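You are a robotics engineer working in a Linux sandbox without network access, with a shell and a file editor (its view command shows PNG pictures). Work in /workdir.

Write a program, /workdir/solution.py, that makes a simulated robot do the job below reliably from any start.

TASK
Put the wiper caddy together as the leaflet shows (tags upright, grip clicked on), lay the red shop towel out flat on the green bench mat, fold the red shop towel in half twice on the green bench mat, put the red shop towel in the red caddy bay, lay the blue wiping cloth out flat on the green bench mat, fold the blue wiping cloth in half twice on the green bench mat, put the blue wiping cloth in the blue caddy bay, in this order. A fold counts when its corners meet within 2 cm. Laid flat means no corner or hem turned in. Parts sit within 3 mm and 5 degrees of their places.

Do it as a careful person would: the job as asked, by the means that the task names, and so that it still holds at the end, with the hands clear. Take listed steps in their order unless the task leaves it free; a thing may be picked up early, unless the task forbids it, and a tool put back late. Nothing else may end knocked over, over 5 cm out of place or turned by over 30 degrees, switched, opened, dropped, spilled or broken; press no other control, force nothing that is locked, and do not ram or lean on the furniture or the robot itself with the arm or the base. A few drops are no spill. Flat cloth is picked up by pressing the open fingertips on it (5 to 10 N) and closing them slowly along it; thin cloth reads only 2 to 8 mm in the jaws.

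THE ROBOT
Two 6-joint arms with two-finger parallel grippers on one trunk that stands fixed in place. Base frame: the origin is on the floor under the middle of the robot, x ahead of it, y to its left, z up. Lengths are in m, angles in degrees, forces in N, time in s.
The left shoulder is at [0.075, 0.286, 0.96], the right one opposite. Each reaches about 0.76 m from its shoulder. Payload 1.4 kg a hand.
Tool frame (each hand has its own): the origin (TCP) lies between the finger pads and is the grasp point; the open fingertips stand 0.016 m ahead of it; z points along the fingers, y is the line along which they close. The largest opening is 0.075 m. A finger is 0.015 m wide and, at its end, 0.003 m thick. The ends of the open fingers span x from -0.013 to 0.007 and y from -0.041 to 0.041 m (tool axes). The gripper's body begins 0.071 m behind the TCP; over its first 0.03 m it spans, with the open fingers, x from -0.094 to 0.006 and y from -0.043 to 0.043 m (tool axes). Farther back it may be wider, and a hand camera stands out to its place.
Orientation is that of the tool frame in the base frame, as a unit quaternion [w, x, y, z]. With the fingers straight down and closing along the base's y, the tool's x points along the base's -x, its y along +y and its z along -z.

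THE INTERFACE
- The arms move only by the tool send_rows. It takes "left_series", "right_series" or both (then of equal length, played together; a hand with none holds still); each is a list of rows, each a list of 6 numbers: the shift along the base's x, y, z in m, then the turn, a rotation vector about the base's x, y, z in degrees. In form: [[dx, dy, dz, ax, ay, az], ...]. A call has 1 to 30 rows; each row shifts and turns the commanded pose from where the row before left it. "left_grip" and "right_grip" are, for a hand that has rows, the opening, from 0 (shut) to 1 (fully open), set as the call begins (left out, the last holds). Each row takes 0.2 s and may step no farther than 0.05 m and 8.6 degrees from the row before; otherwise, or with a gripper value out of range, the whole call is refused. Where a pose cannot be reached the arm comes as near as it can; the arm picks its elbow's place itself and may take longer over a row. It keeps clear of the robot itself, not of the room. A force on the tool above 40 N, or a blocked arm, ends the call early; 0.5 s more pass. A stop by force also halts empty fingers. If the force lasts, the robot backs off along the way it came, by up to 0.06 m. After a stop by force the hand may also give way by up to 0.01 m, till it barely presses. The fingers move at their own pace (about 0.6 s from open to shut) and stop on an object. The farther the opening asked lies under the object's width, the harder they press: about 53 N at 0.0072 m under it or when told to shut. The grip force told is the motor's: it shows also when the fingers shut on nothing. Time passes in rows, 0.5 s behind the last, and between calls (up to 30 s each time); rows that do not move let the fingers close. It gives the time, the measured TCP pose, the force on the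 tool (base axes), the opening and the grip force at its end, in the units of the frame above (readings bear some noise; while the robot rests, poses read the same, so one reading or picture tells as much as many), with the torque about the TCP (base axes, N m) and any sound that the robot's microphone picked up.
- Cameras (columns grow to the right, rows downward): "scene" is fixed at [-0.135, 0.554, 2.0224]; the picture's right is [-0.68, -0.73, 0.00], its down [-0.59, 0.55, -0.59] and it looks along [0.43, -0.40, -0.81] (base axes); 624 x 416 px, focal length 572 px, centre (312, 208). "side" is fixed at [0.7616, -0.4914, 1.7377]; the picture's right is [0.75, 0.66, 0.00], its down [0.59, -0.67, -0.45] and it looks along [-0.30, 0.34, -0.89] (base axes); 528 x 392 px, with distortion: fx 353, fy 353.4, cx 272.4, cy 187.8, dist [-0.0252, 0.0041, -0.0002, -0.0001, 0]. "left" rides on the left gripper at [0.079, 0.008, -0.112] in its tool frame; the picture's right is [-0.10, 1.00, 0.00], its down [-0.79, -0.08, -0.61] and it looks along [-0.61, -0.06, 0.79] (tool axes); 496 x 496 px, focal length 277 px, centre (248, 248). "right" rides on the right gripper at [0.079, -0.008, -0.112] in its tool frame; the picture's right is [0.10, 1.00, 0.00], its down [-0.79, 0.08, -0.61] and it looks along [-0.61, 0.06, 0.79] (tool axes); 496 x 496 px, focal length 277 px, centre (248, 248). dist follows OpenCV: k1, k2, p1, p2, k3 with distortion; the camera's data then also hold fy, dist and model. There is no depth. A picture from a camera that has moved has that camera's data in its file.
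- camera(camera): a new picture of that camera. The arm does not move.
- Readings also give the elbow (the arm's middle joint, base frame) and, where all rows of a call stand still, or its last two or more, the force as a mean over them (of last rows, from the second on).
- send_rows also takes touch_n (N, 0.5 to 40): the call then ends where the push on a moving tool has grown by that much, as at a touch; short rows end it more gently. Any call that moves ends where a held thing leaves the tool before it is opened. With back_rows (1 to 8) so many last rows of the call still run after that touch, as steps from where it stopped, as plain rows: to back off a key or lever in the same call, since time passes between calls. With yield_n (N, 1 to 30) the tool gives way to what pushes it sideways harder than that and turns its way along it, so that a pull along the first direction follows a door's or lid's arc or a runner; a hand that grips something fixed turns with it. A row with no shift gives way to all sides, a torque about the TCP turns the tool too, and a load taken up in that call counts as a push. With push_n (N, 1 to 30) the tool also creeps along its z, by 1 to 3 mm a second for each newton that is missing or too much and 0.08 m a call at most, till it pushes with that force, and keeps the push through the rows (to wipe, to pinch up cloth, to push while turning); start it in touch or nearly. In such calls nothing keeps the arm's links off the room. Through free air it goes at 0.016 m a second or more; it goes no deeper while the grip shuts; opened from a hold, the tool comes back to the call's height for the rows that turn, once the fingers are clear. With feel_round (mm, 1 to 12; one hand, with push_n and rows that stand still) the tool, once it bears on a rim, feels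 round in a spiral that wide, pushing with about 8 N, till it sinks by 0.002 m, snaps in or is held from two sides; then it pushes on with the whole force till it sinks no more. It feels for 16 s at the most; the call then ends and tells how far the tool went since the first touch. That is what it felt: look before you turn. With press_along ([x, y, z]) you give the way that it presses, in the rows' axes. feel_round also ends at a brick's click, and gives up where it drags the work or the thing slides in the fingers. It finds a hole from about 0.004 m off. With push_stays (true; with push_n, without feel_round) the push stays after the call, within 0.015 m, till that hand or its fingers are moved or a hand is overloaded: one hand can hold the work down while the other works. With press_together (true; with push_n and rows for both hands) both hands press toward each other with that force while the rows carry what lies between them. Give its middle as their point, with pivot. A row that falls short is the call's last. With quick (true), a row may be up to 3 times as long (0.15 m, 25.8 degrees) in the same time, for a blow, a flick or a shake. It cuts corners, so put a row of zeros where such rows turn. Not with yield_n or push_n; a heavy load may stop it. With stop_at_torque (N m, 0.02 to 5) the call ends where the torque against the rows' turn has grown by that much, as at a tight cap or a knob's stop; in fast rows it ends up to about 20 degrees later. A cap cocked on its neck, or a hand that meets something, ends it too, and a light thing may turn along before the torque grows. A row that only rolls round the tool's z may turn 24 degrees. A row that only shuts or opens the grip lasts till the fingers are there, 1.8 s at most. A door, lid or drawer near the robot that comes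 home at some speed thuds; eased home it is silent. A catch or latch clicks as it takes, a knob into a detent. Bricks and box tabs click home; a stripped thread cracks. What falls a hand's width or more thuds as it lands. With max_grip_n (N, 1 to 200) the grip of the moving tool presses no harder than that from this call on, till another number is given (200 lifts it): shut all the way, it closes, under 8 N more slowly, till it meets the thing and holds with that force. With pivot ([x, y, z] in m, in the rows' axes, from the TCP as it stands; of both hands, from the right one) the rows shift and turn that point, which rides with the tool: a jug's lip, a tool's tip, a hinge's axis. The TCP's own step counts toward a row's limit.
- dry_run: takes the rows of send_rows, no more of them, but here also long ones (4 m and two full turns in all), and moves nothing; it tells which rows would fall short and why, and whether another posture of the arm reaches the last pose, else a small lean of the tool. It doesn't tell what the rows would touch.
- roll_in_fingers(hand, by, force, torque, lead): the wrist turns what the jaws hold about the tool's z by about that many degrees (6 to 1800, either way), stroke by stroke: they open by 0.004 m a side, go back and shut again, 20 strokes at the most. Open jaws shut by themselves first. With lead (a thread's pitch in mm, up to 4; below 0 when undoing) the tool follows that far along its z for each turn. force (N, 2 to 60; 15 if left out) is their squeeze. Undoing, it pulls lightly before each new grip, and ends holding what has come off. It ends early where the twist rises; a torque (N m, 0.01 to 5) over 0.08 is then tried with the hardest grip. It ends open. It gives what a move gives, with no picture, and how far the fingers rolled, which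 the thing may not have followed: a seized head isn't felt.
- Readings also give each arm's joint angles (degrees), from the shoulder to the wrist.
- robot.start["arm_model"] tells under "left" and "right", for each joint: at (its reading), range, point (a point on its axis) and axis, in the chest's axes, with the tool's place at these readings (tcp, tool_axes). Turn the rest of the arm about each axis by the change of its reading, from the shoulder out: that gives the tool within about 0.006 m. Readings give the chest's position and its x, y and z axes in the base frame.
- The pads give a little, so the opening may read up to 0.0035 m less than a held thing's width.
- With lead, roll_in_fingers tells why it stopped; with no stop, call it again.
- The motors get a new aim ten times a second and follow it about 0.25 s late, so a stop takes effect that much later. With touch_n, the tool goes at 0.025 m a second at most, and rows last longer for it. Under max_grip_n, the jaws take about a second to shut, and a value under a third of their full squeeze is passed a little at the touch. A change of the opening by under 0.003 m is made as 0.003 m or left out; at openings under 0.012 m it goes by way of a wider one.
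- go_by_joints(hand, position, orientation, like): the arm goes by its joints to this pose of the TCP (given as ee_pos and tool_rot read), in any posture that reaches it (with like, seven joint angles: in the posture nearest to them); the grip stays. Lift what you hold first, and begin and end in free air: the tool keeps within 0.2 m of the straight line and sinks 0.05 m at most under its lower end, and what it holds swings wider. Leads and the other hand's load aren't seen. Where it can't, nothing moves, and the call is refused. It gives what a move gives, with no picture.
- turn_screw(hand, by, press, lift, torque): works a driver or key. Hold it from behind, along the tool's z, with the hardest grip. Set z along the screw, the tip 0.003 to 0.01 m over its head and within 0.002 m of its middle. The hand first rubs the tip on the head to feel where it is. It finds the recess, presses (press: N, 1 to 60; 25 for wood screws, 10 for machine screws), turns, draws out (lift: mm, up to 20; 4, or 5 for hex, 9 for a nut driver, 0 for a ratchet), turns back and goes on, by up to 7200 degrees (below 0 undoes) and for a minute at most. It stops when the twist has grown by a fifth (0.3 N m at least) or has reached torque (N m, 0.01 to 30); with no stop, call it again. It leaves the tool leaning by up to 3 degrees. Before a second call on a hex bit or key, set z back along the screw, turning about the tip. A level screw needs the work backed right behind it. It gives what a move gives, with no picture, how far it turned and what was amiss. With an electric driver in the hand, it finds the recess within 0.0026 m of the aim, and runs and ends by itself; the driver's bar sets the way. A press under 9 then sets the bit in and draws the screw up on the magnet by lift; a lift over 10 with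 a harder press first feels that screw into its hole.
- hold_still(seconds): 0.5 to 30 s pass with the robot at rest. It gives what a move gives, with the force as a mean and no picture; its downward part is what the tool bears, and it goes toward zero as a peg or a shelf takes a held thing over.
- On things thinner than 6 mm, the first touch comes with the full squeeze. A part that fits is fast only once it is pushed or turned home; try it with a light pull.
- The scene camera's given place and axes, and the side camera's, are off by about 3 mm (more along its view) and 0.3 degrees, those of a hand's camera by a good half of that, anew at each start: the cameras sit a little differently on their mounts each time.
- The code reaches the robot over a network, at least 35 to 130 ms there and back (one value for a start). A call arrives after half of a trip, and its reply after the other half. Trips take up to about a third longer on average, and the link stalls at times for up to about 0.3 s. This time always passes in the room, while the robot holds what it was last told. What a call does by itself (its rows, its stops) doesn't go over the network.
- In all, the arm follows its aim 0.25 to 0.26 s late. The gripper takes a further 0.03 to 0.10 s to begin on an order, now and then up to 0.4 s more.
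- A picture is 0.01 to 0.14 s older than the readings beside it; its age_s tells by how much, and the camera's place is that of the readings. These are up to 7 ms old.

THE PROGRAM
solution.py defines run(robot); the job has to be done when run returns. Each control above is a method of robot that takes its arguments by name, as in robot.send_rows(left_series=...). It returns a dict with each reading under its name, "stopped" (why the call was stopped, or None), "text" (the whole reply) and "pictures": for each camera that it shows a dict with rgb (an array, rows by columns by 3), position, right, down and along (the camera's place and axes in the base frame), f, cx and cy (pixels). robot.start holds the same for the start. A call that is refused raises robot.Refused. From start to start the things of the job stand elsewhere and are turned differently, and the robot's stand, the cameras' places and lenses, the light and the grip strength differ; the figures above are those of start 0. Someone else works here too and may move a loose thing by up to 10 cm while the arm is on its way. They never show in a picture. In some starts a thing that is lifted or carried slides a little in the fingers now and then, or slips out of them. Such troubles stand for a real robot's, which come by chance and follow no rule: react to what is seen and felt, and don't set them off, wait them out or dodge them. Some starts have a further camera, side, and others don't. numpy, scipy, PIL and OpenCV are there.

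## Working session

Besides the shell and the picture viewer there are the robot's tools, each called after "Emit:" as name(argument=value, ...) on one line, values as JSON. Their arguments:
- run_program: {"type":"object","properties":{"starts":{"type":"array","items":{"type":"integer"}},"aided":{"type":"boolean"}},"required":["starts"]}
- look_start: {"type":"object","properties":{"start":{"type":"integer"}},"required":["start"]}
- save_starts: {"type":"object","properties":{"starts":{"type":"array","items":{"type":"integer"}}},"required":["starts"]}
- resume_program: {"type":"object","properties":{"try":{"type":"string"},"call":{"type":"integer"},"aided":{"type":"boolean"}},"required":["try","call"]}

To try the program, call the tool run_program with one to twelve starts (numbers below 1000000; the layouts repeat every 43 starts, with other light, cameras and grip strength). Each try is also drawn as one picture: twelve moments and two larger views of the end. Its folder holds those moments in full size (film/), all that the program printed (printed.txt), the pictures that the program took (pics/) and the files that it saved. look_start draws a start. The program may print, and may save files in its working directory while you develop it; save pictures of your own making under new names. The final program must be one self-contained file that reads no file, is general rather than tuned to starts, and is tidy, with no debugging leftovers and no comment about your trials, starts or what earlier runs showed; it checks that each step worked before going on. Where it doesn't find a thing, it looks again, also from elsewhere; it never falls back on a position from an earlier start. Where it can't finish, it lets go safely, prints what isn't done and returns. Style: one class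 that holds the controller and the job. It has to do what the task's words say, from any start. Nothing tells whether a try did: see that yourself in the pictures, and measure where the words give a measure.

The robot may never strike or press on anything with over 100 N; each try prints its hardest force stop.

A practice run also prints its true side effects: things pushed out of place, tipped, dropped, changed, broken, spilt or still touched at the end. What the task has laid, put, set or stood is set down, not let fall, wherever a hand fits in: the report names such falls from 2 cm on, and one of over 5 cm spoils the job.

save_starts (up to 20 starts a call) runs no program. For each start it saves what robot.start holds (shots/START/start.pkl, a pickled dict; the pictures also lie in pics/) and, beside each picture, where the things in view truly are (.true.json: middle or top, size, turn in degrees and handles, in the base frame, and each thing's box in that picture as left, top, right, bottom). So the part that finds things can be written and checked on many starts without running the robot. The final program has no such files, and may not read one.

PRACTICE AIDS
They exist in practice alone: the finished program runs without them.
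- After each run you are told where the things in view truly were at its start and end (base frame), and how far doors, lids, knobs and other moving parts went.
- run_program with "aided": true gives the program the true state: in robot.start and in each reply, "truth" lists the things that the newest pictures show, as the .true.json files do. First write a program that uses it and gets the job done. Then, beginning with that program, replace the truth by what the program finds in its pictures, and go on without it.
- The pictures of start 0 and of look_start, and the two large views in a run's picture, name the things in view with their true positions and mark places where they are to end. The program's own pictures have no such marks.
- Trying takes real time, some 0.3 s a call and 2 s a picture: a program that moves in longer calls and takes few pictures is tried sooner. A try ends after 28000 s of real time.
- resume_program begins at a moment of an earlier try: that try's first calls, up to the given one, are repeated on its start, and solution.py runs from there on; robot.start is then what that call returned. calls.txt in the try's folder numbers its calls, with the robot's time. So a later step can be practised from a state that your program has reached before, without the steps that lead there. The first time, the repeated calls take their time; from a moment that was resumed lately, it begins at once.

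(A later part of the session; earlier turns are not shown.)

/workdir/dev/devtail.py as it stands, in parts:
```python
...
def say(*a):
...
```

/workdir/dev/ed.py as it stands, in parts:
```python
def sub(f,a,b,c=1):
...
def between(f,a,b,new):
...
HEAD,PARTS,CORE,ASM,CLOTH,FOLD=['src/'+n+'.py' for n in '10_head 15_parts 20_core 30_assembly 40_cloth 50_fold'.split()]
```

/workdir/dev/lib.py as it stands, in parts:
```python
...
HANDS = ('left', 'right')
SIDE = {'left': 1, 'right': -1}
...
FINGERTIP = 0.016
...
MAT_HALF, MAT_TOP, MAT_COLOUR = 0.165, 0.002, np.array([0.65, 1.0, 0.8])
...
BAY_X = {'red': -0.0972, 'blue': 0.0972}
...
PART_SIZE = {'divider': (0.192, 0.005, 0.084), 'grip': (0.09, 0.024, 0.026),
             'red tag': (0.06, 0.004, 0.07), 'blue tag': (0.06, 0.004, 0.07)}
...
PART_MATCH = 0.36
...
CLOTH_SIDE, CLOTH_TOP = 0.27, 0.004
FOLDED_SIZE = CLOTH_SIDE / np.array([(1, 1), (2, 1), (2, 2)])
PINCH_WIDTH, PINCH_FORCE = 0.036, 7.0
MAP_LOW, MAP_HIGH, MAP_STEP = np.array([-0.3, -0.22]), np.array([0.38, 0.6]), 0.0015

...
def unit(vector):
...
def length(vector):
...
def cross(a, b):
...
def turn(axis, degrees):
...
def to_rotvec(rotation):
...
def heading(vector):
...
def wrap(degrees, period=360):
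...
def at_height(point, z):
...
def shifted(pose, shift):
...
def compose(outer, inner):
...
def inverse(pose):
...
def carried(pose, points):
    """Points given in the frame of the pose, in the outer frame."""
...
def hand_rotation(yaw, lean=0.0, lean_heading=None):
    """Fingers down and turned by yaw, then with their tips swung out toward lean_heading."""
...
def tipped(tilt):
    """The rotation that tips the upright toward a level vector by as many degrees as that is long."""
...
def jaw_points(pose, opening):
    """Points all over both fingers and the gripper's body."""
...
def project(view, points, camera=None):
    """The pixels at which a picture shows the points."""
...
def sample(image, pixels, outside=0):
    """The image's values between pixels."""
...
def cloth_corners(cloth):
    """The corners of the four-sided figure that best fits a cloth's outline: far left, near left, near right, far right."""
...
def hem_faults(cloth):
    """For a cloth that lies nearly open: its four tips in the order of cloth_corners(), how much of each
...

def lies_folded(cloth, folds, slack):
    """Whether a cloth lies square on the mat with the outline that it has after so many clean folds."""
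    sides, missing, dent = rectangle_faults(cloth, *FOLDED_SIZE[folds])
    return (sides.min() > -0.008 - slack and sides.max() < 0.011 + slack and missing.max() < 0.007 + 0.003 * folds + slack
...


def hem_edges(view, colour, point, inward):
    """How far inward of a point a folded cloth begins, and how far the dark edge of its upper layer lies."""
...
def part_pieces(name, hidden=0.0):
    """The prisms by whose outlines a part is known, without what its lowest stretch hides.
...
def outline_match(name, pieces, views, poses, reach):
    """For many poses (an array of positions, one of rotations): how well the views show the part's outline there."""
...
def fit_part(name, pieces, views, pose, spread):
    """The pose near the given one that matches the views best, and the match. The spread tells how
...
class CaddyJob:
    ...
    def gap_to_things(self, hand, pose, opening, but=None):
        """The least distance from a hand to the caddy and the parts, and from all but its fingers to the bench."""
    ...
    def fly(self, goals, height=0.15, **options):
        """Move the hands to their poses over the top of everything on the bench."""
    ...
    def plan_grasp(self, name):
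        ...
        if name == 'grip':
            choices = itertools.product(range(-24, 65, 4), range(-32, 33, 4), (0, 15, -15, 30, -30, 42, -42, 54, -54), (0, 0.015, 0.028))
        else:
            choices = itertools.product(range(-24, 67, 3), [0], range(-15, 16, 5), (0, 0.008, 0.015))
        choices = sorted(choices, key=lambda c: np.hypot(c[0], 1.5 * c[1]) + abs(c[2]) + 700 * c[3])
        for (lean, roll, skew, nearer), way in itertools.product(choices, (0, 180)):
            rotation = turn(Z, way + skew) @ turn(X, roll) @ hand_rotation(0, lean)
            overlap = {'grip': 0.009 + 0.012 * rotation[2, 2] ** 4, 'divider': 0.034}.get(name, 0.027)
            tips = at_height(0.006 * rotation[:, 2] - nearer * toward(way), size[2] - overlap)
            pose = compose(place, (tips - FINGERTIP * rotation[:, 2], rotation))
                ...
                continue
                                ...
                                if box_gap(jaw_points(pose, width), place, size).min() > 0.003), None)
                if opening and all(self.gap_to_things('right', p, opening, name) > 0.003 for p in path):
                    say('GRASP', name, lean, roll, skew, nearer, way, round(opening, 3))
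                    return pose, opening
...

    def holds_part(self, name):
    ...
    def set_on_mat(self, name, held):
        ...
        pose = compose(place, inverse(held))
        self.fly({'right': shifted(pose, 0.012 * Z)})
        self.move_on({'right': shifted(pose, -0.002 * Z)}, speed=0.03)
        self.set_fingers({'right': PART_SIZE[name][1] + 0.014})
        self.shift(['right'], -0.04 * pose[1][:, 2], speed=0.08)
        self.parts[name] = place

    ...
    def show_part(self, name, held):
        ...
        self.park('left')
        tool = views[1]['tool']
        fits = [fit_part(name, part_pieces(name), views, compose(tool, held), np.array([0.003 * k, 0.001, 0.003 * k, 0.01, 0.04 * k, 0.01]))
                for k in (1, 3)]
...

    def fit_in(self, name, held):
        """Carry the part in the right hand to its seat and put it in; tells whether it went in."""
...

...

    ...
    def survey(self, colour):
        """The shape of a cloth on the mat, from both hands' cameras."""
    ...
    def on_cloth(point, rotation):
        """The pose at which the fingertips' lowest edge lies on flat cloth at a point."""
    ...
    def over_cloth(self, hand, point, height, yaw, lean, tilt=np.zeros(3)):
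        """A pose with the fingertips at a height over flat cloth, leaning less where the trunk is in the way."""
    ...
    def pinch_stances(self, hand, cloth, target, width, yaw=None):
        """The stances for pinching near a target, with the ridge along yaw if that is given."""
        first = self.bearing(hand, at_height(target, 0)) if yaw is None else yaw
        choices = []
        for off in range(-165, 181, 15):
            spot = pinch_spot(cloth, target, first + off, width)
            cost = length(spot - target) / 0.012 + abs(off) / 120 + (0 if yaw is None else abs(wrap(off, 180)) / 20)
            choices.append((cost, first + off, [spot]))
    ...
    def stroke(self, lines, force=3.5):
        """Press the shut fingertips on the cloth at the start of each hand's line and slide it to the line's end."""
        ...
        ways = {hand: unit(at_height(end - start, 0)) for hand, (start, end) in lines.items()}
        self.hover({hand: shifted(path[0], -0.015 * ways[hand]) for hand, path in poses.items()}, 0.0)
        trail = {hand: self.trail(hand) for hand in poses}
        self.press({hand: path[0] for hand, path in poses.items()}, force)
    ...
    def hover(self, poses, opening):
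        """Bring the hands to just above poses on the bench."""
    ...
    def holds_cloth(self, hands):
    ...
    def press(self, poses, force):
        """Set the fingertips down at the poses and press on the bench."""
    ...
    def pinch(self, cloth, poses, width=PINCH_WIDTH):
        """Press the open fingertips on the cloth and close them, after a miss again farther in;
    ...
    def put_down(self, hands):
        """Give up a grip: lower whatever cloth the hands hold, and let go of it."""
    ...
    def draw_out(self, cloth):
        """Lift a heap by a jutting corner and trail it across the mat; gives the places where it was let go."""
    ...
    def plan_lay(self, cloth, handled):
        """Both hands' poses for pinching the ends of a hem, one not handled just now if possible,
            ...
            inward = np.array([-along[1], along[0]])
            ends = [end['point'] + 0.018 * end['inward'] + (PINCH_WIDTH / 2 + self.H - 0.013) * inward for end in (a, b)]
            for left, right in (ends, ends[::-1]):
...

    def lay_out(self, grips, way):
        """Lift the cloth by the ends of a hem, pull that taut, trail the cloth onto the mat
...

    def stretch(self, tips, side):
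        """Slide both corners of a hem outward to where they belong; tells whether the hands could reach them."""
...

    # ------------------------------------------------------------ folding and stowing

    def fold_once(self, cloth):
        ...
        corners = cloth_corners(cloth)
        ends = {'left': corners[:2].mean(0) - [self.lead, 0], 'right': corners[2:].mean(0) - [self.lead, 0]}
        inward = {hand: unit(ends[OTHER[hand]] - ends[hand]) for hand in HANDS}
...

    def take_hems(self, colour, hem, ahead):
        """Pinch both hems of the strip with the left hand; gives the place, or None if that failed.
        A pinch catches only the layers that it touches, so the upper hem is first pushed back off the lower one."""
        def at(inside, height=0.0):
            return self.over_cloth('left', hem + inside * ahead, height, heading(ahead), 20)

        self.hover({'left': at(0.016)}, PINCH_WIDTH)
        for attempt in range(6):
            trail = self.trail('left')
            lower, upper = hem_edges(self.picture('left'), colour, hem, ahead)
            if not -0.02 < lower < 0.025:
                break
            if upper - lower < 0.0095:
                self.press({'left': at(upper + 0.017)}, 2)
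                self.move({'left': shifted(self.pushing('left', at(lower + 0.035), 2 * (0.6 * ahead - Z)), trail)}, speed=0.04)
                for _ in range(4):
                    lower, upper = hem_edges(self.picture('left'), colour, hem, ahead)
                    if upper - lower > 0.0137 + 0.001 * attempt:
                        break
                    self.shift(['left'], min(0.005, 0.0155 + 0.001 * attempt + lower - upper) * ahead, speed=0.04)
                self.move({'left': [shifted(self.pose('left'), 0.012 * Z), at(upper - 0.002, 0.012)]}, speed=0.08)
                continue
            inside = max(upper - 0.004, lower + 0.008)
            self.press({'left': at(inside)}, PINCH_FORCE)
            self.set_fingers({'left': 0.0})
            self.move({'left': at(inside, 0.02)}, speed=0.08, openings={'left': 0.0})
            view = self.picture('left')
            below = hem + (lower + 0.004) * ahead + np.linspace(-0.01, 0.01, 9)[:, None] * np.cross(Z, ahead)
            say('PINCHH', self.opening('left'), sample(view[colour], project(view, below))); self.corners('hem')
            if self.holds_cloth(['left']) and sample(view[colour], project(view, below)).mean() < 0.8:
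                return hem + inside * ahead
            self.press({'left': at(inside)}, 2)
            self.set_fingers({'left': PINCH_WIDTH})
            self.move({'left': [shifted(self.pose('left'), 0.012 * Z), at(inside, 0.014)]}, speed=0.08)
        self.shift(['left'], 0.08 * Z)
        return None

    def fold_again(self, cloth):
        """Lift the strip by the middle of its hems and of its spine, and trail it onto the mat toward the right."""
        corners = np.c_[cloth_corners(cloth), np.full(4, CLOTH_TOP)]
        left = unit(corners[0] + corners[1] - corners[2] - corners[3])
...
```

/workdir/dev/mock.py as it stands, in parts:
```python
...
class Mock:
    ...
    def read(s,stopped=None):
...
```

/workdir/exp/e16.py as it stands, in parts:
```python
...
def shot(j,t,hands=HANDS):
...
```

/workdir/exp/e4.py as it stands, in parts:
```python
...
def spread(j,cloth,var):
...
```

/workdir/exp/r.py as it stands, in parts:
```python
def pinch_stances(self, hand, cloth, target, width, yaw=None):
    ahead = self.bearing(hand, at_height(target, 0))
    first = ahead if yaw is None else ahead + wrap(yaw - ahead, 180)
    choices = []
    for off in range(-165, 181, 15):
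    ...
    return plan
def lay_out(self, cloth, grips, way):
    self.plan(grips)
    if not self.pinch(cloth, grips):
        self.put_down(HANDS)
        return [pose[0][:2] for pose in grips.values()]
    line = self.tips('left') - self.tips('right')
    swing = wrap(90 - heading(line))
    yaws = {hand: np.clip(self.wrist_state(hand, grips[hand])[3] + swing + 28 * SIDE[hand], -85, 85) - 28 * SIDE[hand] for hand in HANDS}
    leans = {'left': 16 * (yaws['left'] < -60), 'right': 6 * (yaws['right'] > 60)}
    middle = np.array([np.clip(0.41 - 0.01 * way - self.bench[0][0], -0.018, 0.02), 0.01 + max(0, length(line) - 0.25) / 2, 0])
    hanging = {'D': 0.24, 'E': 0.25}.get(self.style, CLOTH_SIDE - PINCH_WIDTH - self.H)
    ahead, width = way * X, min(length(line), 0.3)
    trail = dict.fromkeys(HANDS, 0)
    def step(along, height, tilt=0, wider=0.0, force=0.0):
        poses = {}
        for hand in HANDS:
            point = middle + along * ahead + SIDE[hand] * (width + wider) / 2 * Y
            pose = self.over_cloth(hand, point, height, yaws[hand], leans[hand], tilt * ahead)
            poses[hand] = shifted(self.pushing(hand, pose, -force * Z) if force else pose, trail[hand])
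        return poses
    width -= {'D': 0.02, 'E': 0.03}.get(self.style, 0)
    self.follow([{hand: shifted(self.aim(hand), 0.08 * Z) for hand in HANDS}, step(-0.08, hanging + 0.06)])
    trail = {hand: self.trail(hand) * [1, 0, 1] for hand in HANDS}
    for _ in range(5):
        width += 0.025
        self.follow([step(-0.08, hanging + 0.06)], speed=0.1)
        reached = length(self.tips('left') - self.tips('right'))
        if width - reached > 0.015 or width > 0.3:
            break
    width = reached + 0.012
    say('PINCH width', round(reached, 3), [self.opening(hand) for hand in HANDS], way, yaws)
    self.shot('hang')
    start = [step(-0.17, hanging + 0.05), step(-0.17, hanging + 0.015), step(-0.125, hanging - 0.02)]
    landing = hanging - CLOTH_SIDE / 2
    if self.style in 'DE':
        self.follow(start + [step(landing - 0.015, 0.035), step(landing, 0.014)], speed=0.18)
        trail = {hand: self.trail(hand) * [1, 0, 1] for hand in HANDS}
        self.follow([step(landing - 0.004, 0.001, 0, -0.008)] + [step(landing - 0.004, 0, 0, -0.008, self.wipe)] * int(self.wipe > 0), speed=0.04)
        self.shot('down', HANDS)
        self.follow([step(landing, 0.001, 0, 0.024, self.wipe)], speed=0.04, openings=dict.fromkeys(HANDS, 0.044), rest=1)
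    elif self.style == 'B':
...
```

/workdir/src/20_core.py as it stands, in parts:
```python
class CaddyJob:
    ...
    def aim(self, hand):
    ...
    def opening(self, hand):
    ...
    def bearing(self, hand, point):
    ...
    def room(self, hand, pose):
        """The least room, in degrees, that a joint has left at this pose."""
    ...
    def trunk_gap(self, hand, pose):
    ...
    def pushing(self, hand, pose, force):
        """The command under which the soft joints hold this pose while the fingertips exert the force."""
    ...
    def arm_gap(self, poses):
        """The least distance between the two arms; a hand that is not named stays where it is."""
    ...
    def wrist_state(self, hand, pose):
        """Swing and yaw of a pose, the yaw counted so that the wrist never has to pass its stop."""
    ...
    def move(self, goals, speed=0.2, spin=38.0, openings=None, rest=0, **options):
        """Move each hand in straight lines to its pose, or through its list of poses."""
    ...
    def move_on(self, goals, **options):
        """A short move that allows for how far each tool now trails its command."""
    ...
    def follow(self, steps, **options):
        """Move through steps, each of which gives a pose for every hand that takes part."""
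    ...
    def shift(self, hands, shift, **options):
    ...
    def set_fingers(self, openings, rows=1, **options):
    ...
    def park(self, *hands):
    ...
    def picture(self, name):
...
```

View /workdir/v/a.png

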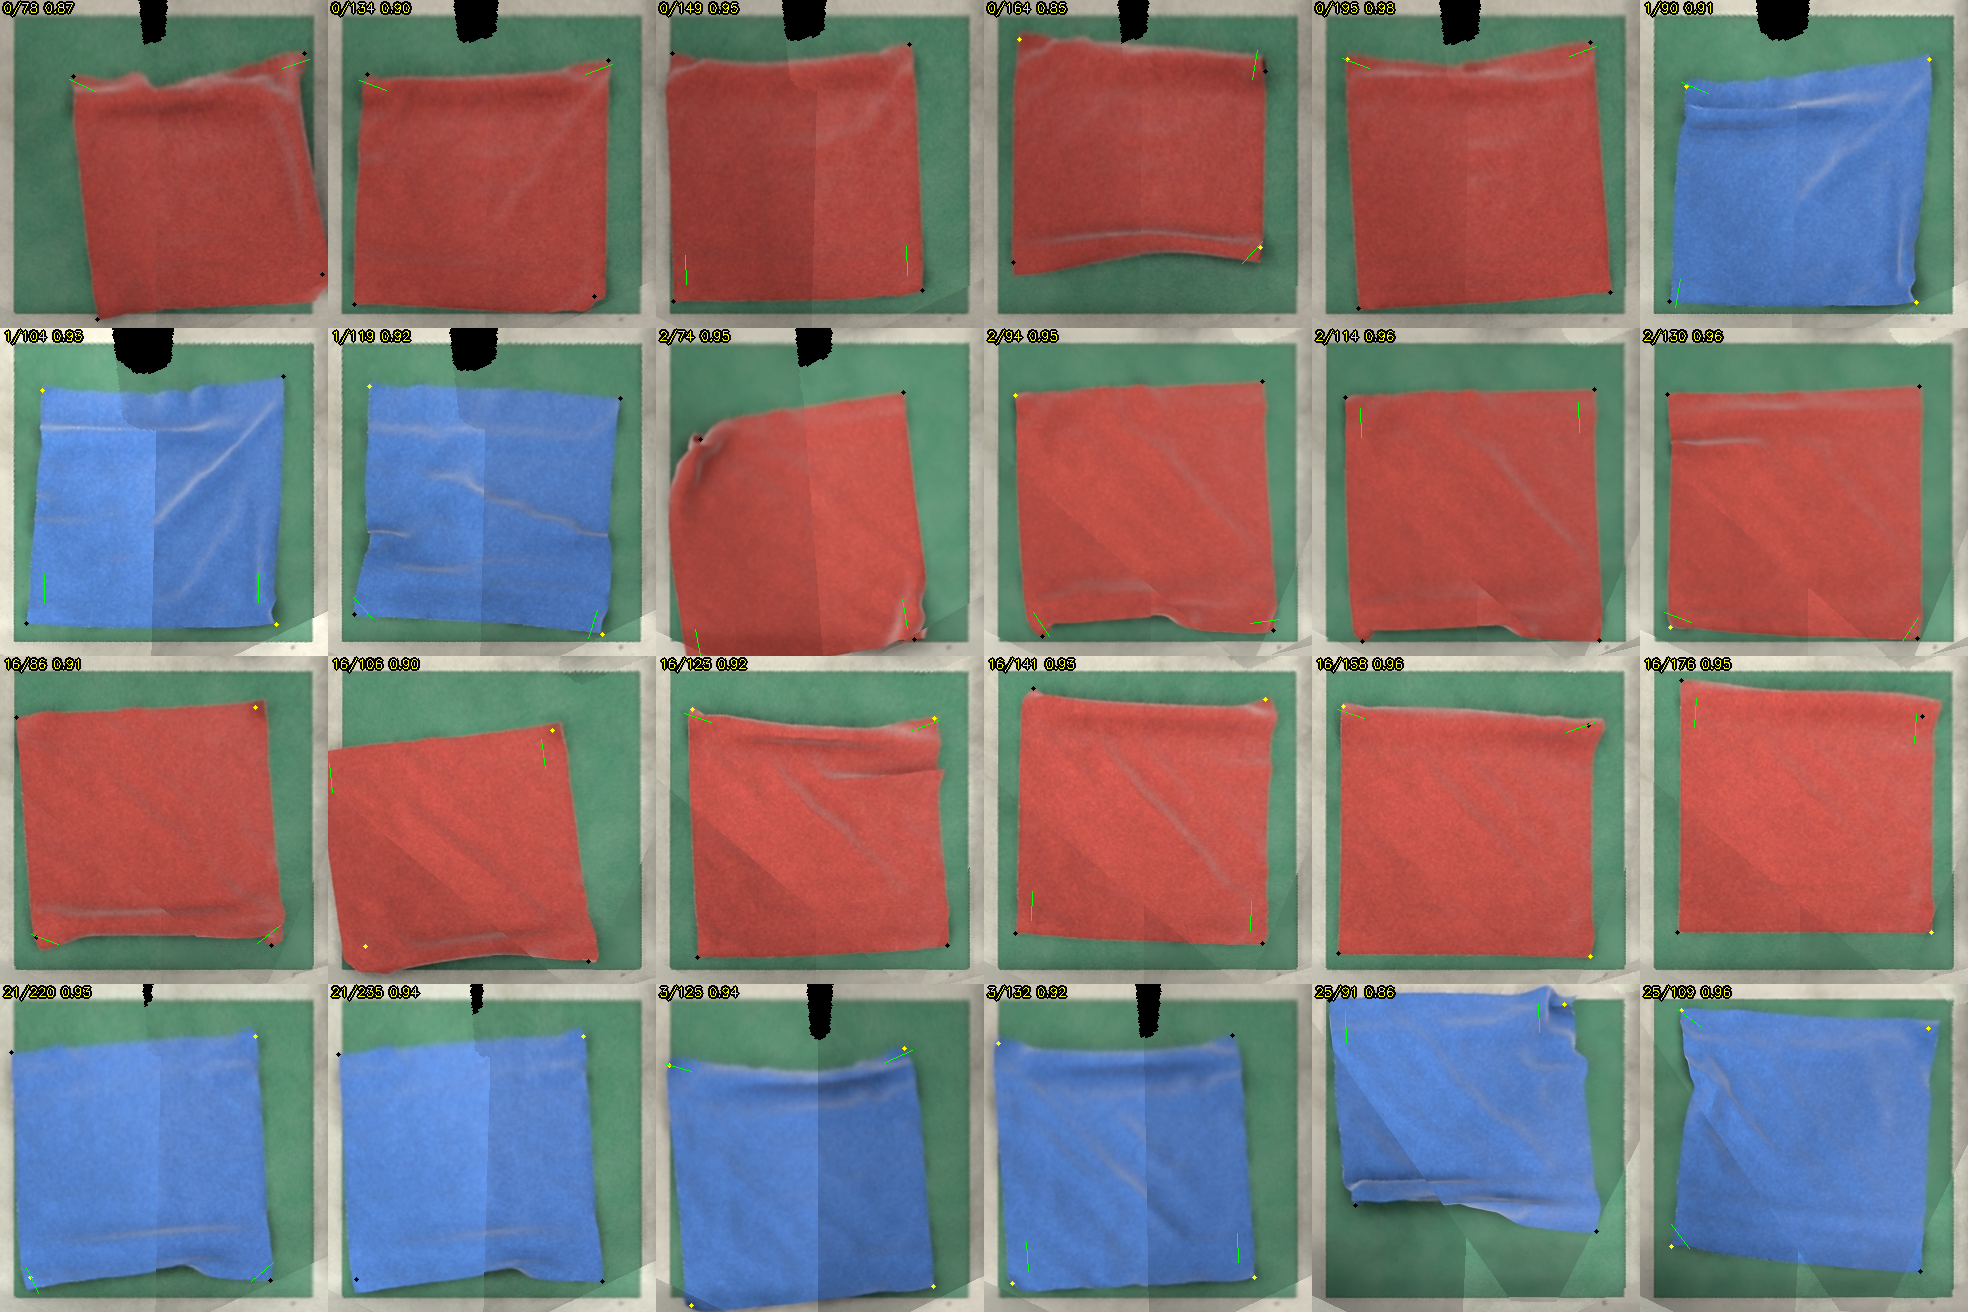

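```bash
cd /workdir; mkdir -p bak; cp -r src bak/src_044; cd dev; cat ed.py; python3 - <<'E'
from ed import *
sub(HEAD,"PINCH_WIDTH, PINCH_FORCE = 0.036, 7.0","PINCH_WIDTH, PINCH_FORCE = 0.036, 7.0\nOVERHANG = 0.01")
sub(CLOTH,"""        first = self.bearing(hand, at_height(target, 0)) if yaw is None else yaw
""","""        ahead = self.bearing(hand, at_height(target, 0))
        first = ahead if yaw is None else ahead + wrap(yaw - ahead, 180)
""")
sub(CLOTH,"abs(wrap(off, 180)) / 20)","abs(wrap(off, 180)) / 14)")
sub(CLOTH,"""        self.hover({hand: shifted(path[0], -0.015 * ways[hand]) for hand, path in poses.items()}, 0.0)
""","""        if not self.hover({hand: shifted(path[0], -0.015 * ways[hand]) for hand, path in poses.items()}, 0.0):
            return False
""")
between(FOLD,"    def lay_out(","    def stretch(",'''    def lay_out(self, cloth, grips, way):
        """Lift the cloth by the ends of a hem, pull that taut and trail the cloth onto the mat;
        a whole hem is then wiped flat. Gives the places where the cloth was let go."""
        self.plan(grips)
        if not self.pinch(cloth, grips):
            self.put_down(HANDS)
            return [pose[0][:2] for pose in grips.values()]
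        line = self.tips('left') - self.tips('right')
        swing = wrap(90 - heading(line))
        yaws = {hand: np.clip(self.wrist_state(hand, grips[hand])[3] + swing + 28 * SIDE[hand], -85, 85) - 28 * SIDE[hand]
                for hand in HANDS}
        leans = {'left': 16 * (yaws['left'] < -60), 'right': 6 * (yaws['right'] > 60)}
        middle = np.array([np.clip(0.4 - self.bench[0][0], -0.012, 0.012), 0.005 + max(0, length(line) - 0.25) / 2, 0])
        ahead, hanging, width = way * X, CLOTH_SIDE - PINCH_WIDTH - OVERHANG, min(length(line), 0.3)
        trail = dict.fromkeys(HANDS, 0)

        def step(along, height, tilt=0, opening=0.0, force=None):
            poses = {}
            for hand in HANDS:
                point = middle + along * ahead + SIDE[hand] * width / 2 * Y
                across = (tipped(tilt * ahead) @ hand_rotation(yaws[hand]))[:, 1]
                finger = across * np.sign(across @ ahead) * opening / 2
                pose = self.over_cloth(hand, point - finger, height - finger[2], yaws[hand], leans[hand], tilt * ahead)
                poses[hand] = shifted(pose if force is None else self.pushing(hand, pose, force), trail[hand])
            return poses

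        self.follow([{hand: shifted(self.aim(hand), 0.08 * Z) for hand in HANDS}, step(-0.08, hanging + 0.07)])
        trail = {hand: self.trail(hand) * [1, 0, 1] for hand in HANDS}
        for _ in range(5):
            width += 0.025
            self.follow([step(-0.08, hanging + 0.07)], speed=0.1)
            reached = length(self.tips('left') - self.tips('right'))
            if width - reached > 0.015 or width > 0.3:
                break
        width = reached + 0.012
        say('PINCH width', round(reached, 3), [self.opening(hand) for hand in HANDS], way, yaws)
        landing = hanging - CLOTH_SIDE / 2 - 0.021
        laid = self.follow([step(-0.17, hanging + 0.06), step(-0.17, hanging + 0.015), step(-0.125, hanging - 0.02),
                            step(landing - 0.025, 0.035, -15), step(landing, 0.018, -15)], speed=0.18)
        trail = {hand: self.trail(hand) * [1, 0, 1] for hand in HANDS}
        down, wiping = landing - 0.014, 3.5 * (0.7 * ahead - Z)
        if not laid or max(map(length, trail.values())) > 0.014:
            self.put_down(HANDS)
        elif 0.215 < reached < 0.275 and cloth['area'] > 0.05 and max(map(self.opening, HANDS)) < 0.0032:
            self.follow([step(down, 0.002, -15), step(down, 0, 0, 0, -3.5 * Z), step(down, 0, 15, 0.005, -3.5 * Z)], speed=0.04, spin=25)
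            self.follow([step(down + 0.04, 0, 7, 0.064, wiping), step(CLOTH_SIDE / 2 - OVERHANG, 0, 6, 0.064, wiping)],
                        speed=0.04, openings=dict.fromkeys(HANDS, 0.06))
            self.follow([{hand: shifted(self.pose(hand), rise * Z) for hand in HANDS} for rise in (0.015, 0.08)], speed=0.12)
        else:
            say('NOWIPE')
            self.follow([step(landing + 0.015, 0.018, -30), step(down, 0.004, -35)], speed=0.06)
            self.follow([step(down - 0.008, height, -35) for height in (0.012, 0.014, 0.016, 0.08)],
                        speed=0.1, openings=dict.fromkeys(HANDS, 0.022))
        return [np.array([0.11 * way, 0.12 * side]) for side in (1, -1)]

    def unroll(self, tips, side):
        """Slide the cloth away from a hem, which brings that out if it is rolled under."""
        first, second = np.roll(tips, -side, 0)[:2]
        along = unit(second - first)
        inward = np.array([-along[1], along[0]])
        starts = [first + share * (second - first) + 0.048 * inward for share in (0.17, 0.83)]
        starts.sort(key=lambda start: start @ [inward[1], -1])
        return self.stroke({hand: (start, start + self.back * inward) for hand, start in zip(HANDS, starts)})

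''')
sub(FOLD,"(PINCH_WIDTH / 2 + self.H - 0.013)","(PINCH_WIDTH / 2 + OVERHANG - 0.013)")
sub(FOLD,"""    # ------------------------------------------------------------ folding and stowing
""",'''    def spread(self, cloth):
        """Lay a cloth out flat on the mat; gives it as it then lies."""
        colour, handled, mends = cloth['colour'], [], 0
        for _ in range(SPREAD_STEPS):
            tips, blunt, short, dent = hem_faults(cloth)
            if lies_flat(cloth):
                return cloth
            if mends == 0:
                plan = [[self.stretch, self.unroll, self.stretch, self.stretch], [self.unroll, self.stretch, self.stretch]][self.random.integers(2)]
                self.back = (0.045, 0.06)[self.random.integers(2)]
            if not mends or plan[mends - 1] != self.unroll:
                side = (short + dent + 0.5 * (np.roll(short, 1) + np.roll(short, -1) + blunt + np.roll(blunt, -1)) + [0, 0.008] * 2
                        + [0.012 * any(length(tip - place) < 0.06 for place in handled[:1]) * (k % 2) for k, tip in enumerate(tips[[0, 1, 2, 0]])]).argmax()
            mend = plan[mends] if mends < len(plan) and (mends or cloth['area'] > 0.058 and blunt.max() < 0.018) else None
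            if abs(cloth['middle']).max() > MAT_HALF:
                handled, mends = self.draw_out(cloth), 0
            elif mend and (say('ACT', mend.__name__, side, self.back) or mend(tips, side)):
                mends += 1
            else:
                lay = self.plan_lay(cloth, handled)
                say('ACT lay', 0, 0, lay and lay[1])
                handled, mends = self.lay_out(cloth, *lay) if lay else self.draw_out(cloth), 0
            cloth = self.survey(colour)
        raise RuntimeError(f'the {colour} cloth does not come to lie flat')

    # ------------------------------------------------------------ folding and stowing
''')
sub(FOLD,"{'left': corners[:2].mean(0) - [self.lead, 0], 'right': corners[2:].mean(0) - [self.lead, 0]}","{'left': corners[:2].mean(0) - [0.002, 0], 'right': corners[2:].mean(0) - [0.002, 0]}")
s=open(FOLD).read()
a=s.index("    def take_hems(")
s=s[:a]+'''    def take_hems(self, colour, hem, ahead):
        """Pinch the hems of the strip with the right hand; gives the place, or None if that failed.
        A pinch catches only the layers that it touches, so the upper hem is first pushed back off the lower one."""
        def at(inside, height=0.0):
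            return self.over_cloth('right', hem + inside * ahead, height, heading(ahead), 20)

        self.hover({'right': at(0.016)}, PINCH_WIDTH)
        for attempt in range(7):
            trail, wanted = self.trail('right'), self.wanted + 0.001 * attempt
            lower, upper = hem_edges(self.picture('right'), colour, hem, ahead)
            if not -0.02 < lower < 0.02:
                break
            if upper - lower < 0.008:
                self.press({'right': at(upper + 0.017)}, 1.5)
                self.move({'right': shifted(self.pushing('right', at(lower + 0.017 + wanted), 1.5 * (0.6 * ahead - Z)), trail)}, speed=0.04)
                for _ in range(5):
                    before = lower
                    lower, upper = hem_edges(self.picture('right'), colour, hem, ahead)
                    if upper - lower > wanted - 0.001 or lower > before + 0.003:
                        break
                    self.shift(['right'], min(0.005, wanted + 0.001 + lower - upper) * ahead, speed=0.04)
                self.move({'right': [shifted(self.pose('right'), 0.012 * Z), at(upper - 0.002, 0.012)]}, speed=0.08)
                continue
            inside = max(upper - 0.003, lower + 0.01)
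            self.press({'right': at(inside)}, PINCH_FORCE)
            say('PINCH at', round(((self.pose('right')[0] - at(lower)[0]) @ ahead) * 1000, 1), self.wrist_state('right', self.pose('right')).round(1))
            self.set_fingers({'right': 0.0})
            self.move({'right': at(inside, 0.02)}, speed=0.08, openings={'right': 0.0})
            view = self.picture('right')
            below = hem + (lower + 0.004) * ahead + np.linspace(-0.01, 0.01, 9)[:, None] * np.cross(Z, ahead)
            say('PINCHH', self.opening('right'), sample(view[colour], project(view, below))); self.corners('hem')
            if self.holds_cloth(['right']) and sample(view[colour], project(view, below)).mean() < 0.8:
                return hem + inside * ahead
            self.press({'right': at(inside)}, 2)
            self.set_fingers({'right': PINCH_WIDTH})
            self.move({'right': [shifted(self.pose('right'), 0.012 * Z), at(inside, 0.014)]}, speed=0.08)
        self.shift(['right'], 0.08 * Z)
        return None

    def fold_again(self, cloth):
        """Lift the strip by the middle of its hems and of its spine, and trail it onto the mat toward the right."""
        corners = np.c_[cloth_corners(cloth), np.full(4, CLOTH_TOP)]
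        left = unit(corners[0] + corners[1] - corners[2] - corners[3])
        ahead, yaw = np.cross(left, Z), heading(left) - 90
        stances = self.stances('left', [(0, yaw, [corners[::3].mean(0) - 0.028 * ahead])], PINCH_WIDTH)
        if not stances:
            return False
        far = stances[0][1][0]
        self.park('left')
        hem = self.take_hems(cloth['colour'], corners[1:3].mean(0), ahead)
        if hem is None:
            return False
        turns = sorted(itertools.product(range(0, 61, 5), range(0, 46, 5), range(-30, 31, 15)),
                       key=lambda choice: np.hypot(choice[0], choice[1] - 20) + 0.7 * abs(choice[2]))
        aside = (shifted(self.on_cloth(hem, tipped(-tilt * left) @ hand_rotation(yaw + skew, lean)), 0.005 * Z)
                 for tilt, lean, skew in turns)
        aside = next((pose for pose in aside if self.room('right', pose) > 2 and self.arm_gap({'right': pose, 'left': far}) > 0.014
                      and self.trunk_gap('right', pose) > 0.025 and self.gap_to_things('right', pose, 0) > 0.008), None)
        if aside is None:
            say('PINCH no room')
            return self.put_down(['right'])
        self.move({'right': [shifted(self.aim('right'), -0.01 * Z), aside],
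                   'left': [shifted(far, 0.03 * ahead + 0.15 * left + 0.15 * Z), shifted(far, 0.015 * ahead + 0.05 * left + 0.03 * Z)]},
                  openings={'left': PINCH_WIDTH + 0.002})
        self.move({'left': shifted(far, 0.016 * Z)}, speed=0.1)
        for attempt in range(3):
            self.press({'left': far}, PINCH_FORCE + 1)
            self.set_fingers({'left': 0.0})
            if self.holds_cloth(['left']):
                break
            self.move({'left': shifted(far, 0.02 * Z)}, speed=0.1)
            self.move({'left': shifted(far, 0.016 * Z)}, openings={'left': PINCH_WIDTH + 0.008}, rest=1)
        say('PINCHS', self.opening('left'), self.wrist_state('right', aside).round(), self.wrist_state('left', far).round(), self.wrist_state('left', self.pose('left')).round()); self.shot('spine', ['left'])
        if not self.holds_cloth(HANDS):
            return self.put_down(HANDS)
        width, middle = length(self.tips('right') - self.tips('left')), (self.tips('right') + self.tips('left')) / 2
        hanging, end = (CLOTH_SIDE - PINCH_WIDTH) / 2, 0.02

        def step(along, height, tilt, stretch=0.012):
            return {'right': self.over_cloth('right', (middle[0] - (width + stretch) / 2, end - along), height, 0, 20, -tilt * Y),
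                    'left': self.over_cloth('left', (middle[0] + (width + stretch) / 2, end - along), height, 0, 2, (45 - tilt) * Y)}

        held = self.follow([step(end - middle[1], 0.03, 30), step(end - middle[1], 0.11, 30), step(-hanging - 0.05, hanging + 0.02, 30)],
                           speed=0.1, openings=dict.fromkeys(HANDS, 0.0))
        self.shot('up2', ['right'])
        if not (held and self.follow([step(-hanging - 0.045, hanging + 0.006, 30), step(0.015 - hanging, hanging - 0.02, 35),
                                      step(-0.03, 0.03, 55), step(0, 0.008, 55)], speed=0.1)):
            return self.put_down(HANDS)
        held = self.holds_cloth(HANDS)
        self.follow([step(0, 0.011, 55, 0)], openings=dict.fromkeys(HANDS, 0.02), rest=1)
        self.follow([step(0.025, 0.025, 55, 0), step(0.025, 0.1, 40, 0)], speed=0.1)
        return held

    def scoop(self, cloth):
        """Slide a finger of the right hand under the spine of the folded cloth and grip all its layers."""
        corners = np.c_[cloth_corners(cloth), np.full(4, MAT_TOP)]
        left = unit(corners[0] + corners[1] - corners[2] - corners[3])
        spine = corners[2:].mean(0) - SCOOP_ASIDE * np.cross(left, Z)

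        def blade(inside, height, tilt, opening=0.05):
            rotation = tipped(-tilt * left) @ hand_rotation(heading(left) - 90)
            return spine + inside * left + height * Z + rotation @ [0, opening / 2 + 0.003, -FINGERTIP - 0.002], rotation

        tilt = next((tilt for tilt in range(66, 44, -3) if self.room('right', blade(-0.007, 0, tilt)) > 2
                     and self.gap_to_things('right', blade(-0.007, 0, tilt), 0.05) > 0.004), None)
        if tilt is None:
            return False
        self.park('left')
        self.move({'right': [blade(-0.007, 0.09, tilt), blade(-0.007, 0.008, tilt)]}, openings={'right': 0.05}, max_grip_n=200)
        trail = self.trail('right')
        self.move({'right': shifted(blade(-0.007, -0.003, tilt), trail)}, speed=0.03)
        off = self.pose('right')[0] - blade(-0.007, 0, tilt)[0]
        say('PINCH scoop', tilt, trail, off); self.shot('scoop', ['right'])
        trail[2] += off[2]
        self.move({'right': [shifted(blade(inside, height, tilt), trail) for inside, height in ((-0.004, 0.0015), (self.deep, 0.003))]}, speed=0.06)
        self.shot('in', ['right'])
        self.move({'right': shifted(blade(self.deep, 0.014, tilt - 8), trail)}, speed=0.06)
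        self.move({'right': shifted(blade(self.deep + 0.002, 0.026, tilt - 16, 0.0), trail)}, speed=0.05, openings={'right': 0.0}, rest=1)
        say('PINCHE', self.opening('right')); self.shot('shut', ['right'])
        return self.holds_cloth(['right']) or self.put_down(['right'])

    def stow(self, cloth):
        """Carry the folded cloth by its spine, and trail it over the wall into its bay."""
        def step(y, height, tilt):
            point = carried(self.caddy, [BAY_X[cloth['colour']] - SCOOP_ASIDE, y, 0])
            return {'right': self.over_cloth('right', point, height, heading(self.caddy[1][:, 0]), 6, -tilt * self.caddy[1][:, 1])}

        if not self.scoop(cloth):
            return False
        held = self.follow([step(0.28, 0.07, 40), step(0.19, 0.13, 35), step(0.11, 0.14, 35)], speed=0.12)
        self.shot('over', ['right', 'scene'])
        held = held and self.follow([step(0.06, 0.115, 40), step(0.015, 0.075, 40)], speed=0.08)
        self.shot('rim', ['right', 'scene'])
        held = held and self.follow([step(-0.015, 0.04, 38), step(-0.04, 0.022, 33)], speed=0.06) and self.holds_cloth(['right'])
        self.shot('down', ['right', 'scene'])
        self.set_fingers({'right': 0.017})
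        self.move({'right': [shifted(self.aim('right'), rise * Z - 0.012 * self.caddy[1][:, 1]) for rise in (0.022, 0.14)]}, speed=0.1)
        return held
'''
open(FOLD,'w').write(s)
sub(HEAD,"OVERHANG = 0.01","OVERHANG, SCOOP_ASIDE = 0.01, 0.015\nSPREAD_STEPS = 45")
sub(HEAD,"def lies_folded(",'''def lies_flat(cloth):
    """Whether a cloth lies on the mat, square to the robot, with no corner or hem turned in."""
    tips, blunt, short, dent = hem_faults(cloth)
    return (blunt.max() < 0.007 and abs(short).max() < 0.01 and dent.max() < 0.008 and abs(tips).max() < MAT_HALF + 0.003
            and abs(wrap(heading(tips[0] - tips[1]), 90)) < 12)


def lies_folded(''')
# assembly
sub(ASM,"""itertools.product(range(-24, 65, 4), range(-32, 33, 4), (0, 15, -15, 30, -30, 42, -42, 54, -54), (0, 0.015, 0.028))""",
"""itertools.product(range(-24, 65, 4), range(-32, 33, 4), (0, 15, -15, 30, -30, 42, -42, 54, -54),
                                        (0, 0.015, 0.028), (0.021, 0.016, 0.01))""")
sub(ASM,"range(-15, 16, 5), (0, 0.008, 0.015))","range(-15, 16, 5), (0, 0.008, 0.015), (0.48 * size[2], 0.027))")
sub(ASM,"+ 700 * c[3])","+ 700 * c[3] - 2500 * c[4])")
sub(ASM,"for (lean, roll, skew, nearer), way in","for (lean, roll, skew, nearer, overlap), way in")
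sub(ASM,"""            overlap = {'grip': 0.009 + 0.012 * rotation[2, 2] ** 4, 'divider': 0.034}.get(name, 0.027)
""","")
sub(ASM,"if opening and all(self.gap_to_things('right', p, opening, name) > 0.003 for p in path):","if (opening and jaw_points(pose, opening)[:, 2].min() > 0.003\n                        and all(self.gap_to_things('right', p, opening, name) > 0.003 for p in path)):")
sub(ASM,"say('GRASP', name, lean, roll, skew, nearer, way,","say('GRASP', name, lean, roll, skew, nearer, overlap, way,")
sub(ASM,"""        self.fly({'right': shifted(pose, 0.012 * Z)})
        self.move_on({'right': shifted(pose, -0.002 * Z)}, speed=0.03)
        self.set_fingers({'right': PART_SIZE[name][1] + 0.014})
        self.shift(['right'], -0.04 * pose[1][:, 2], speed=0.08)
""","""        if self.fly({'right': shifted(pose, 0.012 * Z)}) or self.holds_part(name):
            self.move_on({'right': shifted(pose, -0.002 * Z)}, speed=0.03)
            self.set_fingers({'right': PART_SIZE[name][1] + 0.014})
            self.shift(['right'], -0.04 * pose[1][:, 2], speed=0.08)
""")
between(ASM,"        fits = [fit_part(name, part_pieces(name), views, compose(tool, held)","    def fit_in(",'''        slides = [compose(tool, compose((np.array([x, 0, z]), turn(Y, angle)), held)) for angle in range(-75, 76, 5)
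                  for x in np.arange(-0.018, 0.019, 0.003) for z in np.arange(-0.012, 0.031, 0.003)]
        slid = slides[outline_match(name, part_pieces(name), views, [np.array(values) for values in zip(*slides)], 3.0).argmax()]
        fits = [fit_part(name, part_pieces(name), views, pose, np.array([0.003, 0.001, 0.003, 0.01, 0.04, 0.01]))
                for pose in (compose(tool, held), slid)]
        say('INHAND', name, [round(float(f[1]), 2) for f in fits], *[((compose(inverse(compose(tool, held)), f[0])[0] * 1000).round(1), np.degrees(to_rotvec(compose(tool, held)[1].T @ f[0][1])).round(1)) for f in fits])
        place, match = fits[int(fits[1][1] > fits[0][1] + 0.04)]
        return compose(inverse(tool), place) if match > PART_MATCH - 0.1 else held

''')
E
cd ..; cat dev/mock.py | head -60; cat dev/acts.py; ls dev exp shots | tr '\n' ' '
```

```text
def sub(f,a,b,c=1):
    f='/workdir/'+f; s=open(f).read(); assert s.count(a)>=1,(f,a); open(f,'w').write(s.replace(a,b) if c==0 else s.replace(a,b,c))
def between(f,a,b,new):
    f='/workdir/'+f; s=open(f).read(); i=s.index(a); k=s.index(b,i) if b else len(s); open(f,'w').write(s[:i]+new+s[k:])
HEAD,PARTS,CORE,ASM,CLOTH,FOLD=['src/'+n+'.py' for n in '10_head 15_parts 20_core 30_assembly 40_cloth 50_fold'.split()]
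"""kinematic mock: python3 dev/mock.py [start]"""
import sys,os,pickle,shutil,numpy as np,cv2,time
sys.path.insert(0,'/workdir'); import solution as S
from scipy.spatial.transform import Rotation as Ro
class Refused(Exception): pass
class Mock:
    Refused=Refused
    def __init__(s):
        s.st=pickle.load(open('/workdir/shots/0/start.pkl','rb')); s.t=0; s.P={}; s.op={h:0.075 for h in S.HANDS}
        for h in S.HANDS:
            w,x,y,z=s.st[h+'_tool_rot']; s.P[h]=(np.array(s.st[h+'_ee_pos']),Ro.from_quat([x,y,z,w]).as_matrix())
        s.mount={h:S.compose(S.inverse(s.P[h]),S.CaddyJob.given_camera(s.st['pictures'][h])) for h in S.HANDS}
        s.rng=np.random.default_rng(0); s.k=0; s.draw(); s.start=dict(s.read(),pictures={c:s.pic(c) for c in s.st['pictures']})
    def draw(s):
        s.map=np.full((1600,1200,3),170,np.uint8)
        def poly(p,c): cv2.fillPoly(s.map,[((np.array(p)+[0.425,0.8])*1000).astype(np.int32)],c)
        sq=np.array([[1,1],[-1,1],[-1,-1],[1,-1]])
        poly(sq*0.165,(50,120,90)); poly(sq*S.PATCH_HALF+[0.04-0.097,-0.305],(190,50,50)); poly(sq*S.PATCH_HALF+[0.04+0.097,-0.305],(60,100,200))
        c=(170,60,60) if int(sys.argv[1] if len(sys.argv)>1 else 0)%2==0 else (60,100,190)
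        if s.k==0: poly(sq*0.07+s.rng.normal(0,0.02,(4,2))+[-0.06,0.33],c)
        else: poly(sq*0.13@S.turn(S.Z,s.rng.normal(0,20)/s.k**2)[:2,:2]+s.rng.normal(0,0.03,(4,2))/s.k**3,c)
    def pic(s,c):
        p=dict(s.st['pictures'][c]); cam=S.compose(s.P[c],s.mount[c]) if c in S.HANDS else S.CaddyJob.given_camera(p)
        p['position']=cam[0]; p['right'],p['down'],p['along']=cam[1].T; H,W=p['rgb'].shape[:2]
        v={'camera':cam,'focus':np.array([p['f']]*2),'centre':np.array([p['cx'],p['cy']])-0.5,'lens':np.array(p.get('dist',[0,0])[:2],float)}
        g=S.on_plane(v,np.dstack(np.meshgrid(np.arange(W),np.arange(H))),0.743)
        p['rgb']=cv2.GaussianBlur(cv2.remap(s.map,((g[...,:2]+[0,0.8])*1000).astype(np.float32),None,1,borderValue=(150,150,150)),(0,0),0.7); return p
    def truth(s):
        return [dict(name=n,centre=[0.4,0,0.75],top=[0.425,0,0.742],own_corners=[[0.4,0,0.75]]*4,lies_open=0.5,yaw=0,tilt=0) for n in ('green bench mat','red shop towel','blue wiping cloth','divider','red tag','blue tag','carry grip')]
    def read(s,stopped=None):
        r={'time':s.t,'stopped':stopped,'text':'time','pictures':{},'truth':s.truth()}
        for h in S.HANDS:
            x,y,z,w=Ro.from_matrix(s.P[h][1]).as_quat(); r.update({h+'_ee_pos':s.P[h][0].tolist(),h+'_tool_rot':[w,x,y,z],h+'_opening':max(0.0015,s.op[h]),h+'_grip_force':50,h+'_ft_force':[0,0,0],h+'_moment':[0,0,0]})
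        return r
    def camera(s,camera): return {'pictures':{camera:s.pic(camera)},'truth':s.truth()}
    def hold_still(s,seconds): s.t+=seconds; return s.read()
    def send_rows(s,**k):
        laid=False
        for h in S.HANDS:
            rows=k.get(h+'_series',[]); assert len(rows)<=30
            if h+'_grip' in k:
                assert rows; laid|=s.op[h]==0 and k[h+'_grip']>0 and s.P[h][0][2]<0.78; s.op[h]=k[h+'_grip']*0.075
            for r in rows:
                f=3 if k.get('quick') else 1
                assert S.length(r[:3])<=0.05*f and S.length(r[3:])<=8.6*f
                s.P[h]=S.nudged(s.P[h],np.r_[r[:3],np.radians(r[3:])])
            if rows: n=len(rows)
        if laid: s.k+=1; s.draw()
        s.t+=0.6+0.2*n; return s.read()
d='/tmp/mock/x_start%s'%(sys.argv[1] if len(sys.argv)>1 else 0); shutil.rmtree(d,True); os.makedirs(d); os.chdir(d)
t=time.time(); m=Mock(); S.run(m); print('ok sim %.0f real %.0f'%(m.t,time.time()-t))
"""acts.py run : one line per start with actions and results"""
import sys,glob,re
for d in sorted(glob.glob('/workdir/runs/%s_start*'%sys.argv[1]),key=lambda d:int(d.split('start')[1])):
    o=[]
    for l in open(d+'/dev.txt'):
        w=l.split()
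        if l.startswith('TOP') and len(w)>4: o.append('%s/%s'%(w[1],w[4].lstrip('0')))
        elif l.startswith('ACT'): o.append('['+' '.join(w[1:]).replace('0.0','').replace('1.0','').replace('stretch','S').replace('lay ','L')+']')
        elif w and w[0] in ('CRASH','ASTRAY'): o.append(w[0])
        elif 'STOP' in l: o.append('!'+w[1])
    print(d.split('start')[1]+':',''.join(o))
dev: __pycache__ acts.py base0.py cal004.pkl cal004b.pkl crop.py devtail.py dv.py ed.py f2.py go.sh guard.py hands.py im.py kin.py last.sh lib.py logbot.py m.py mock.py p1.py parts.py pin.py rect.py roll.py see.sh see2.sh sel.py seq.sh sim0.py t1.py t10.py t11.py t12.py t13.py t14.py t15.py t16.py t17.py t18.py t19.py t2.py t20.py t21.py t22.py t23.py t24.py t25.py t3.py t4.py t5.py t6.py t7.py t8.py t9.py tips.py tops.py vis0.py zc.py zz.py  exp: batch042.py batch1.py common.py e1.py e10.py e11.py e12.py e13.py e14.py e15.py e16.py e17.py e18.py e19.py e2.py e20.py e3.py e4.py e5.py e6.py e7.py e8.py e9.py r.py  shots: 0 1 10 11 12 13 14 15 16 17 18 19 2 20 21 22 23 24 25 26 27 28 29 3 30 31 4 5 6 7 8 9 Traceback (most recent call last):
  File "<stdin>", line 107, in <module>
FileNotFoundError: [Errno 2] No such file or directory: 'src/50_fold.py'
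```

```bash
cd /workdir; J=$(grep -l "FileNotFoundError: \[Errno 2\] No such file or directory: 'src/50_fold.py'" /tmp/bash_jobs.*/*/stderr | head -1); ls $(dirname $J)
```

```text
__pycache__
bak
build.sh
dev
exp
pics
runs
shots
solution.py
src
start0
tools
vdirname: missing operand
Try 'dirname --help' for more information.
```

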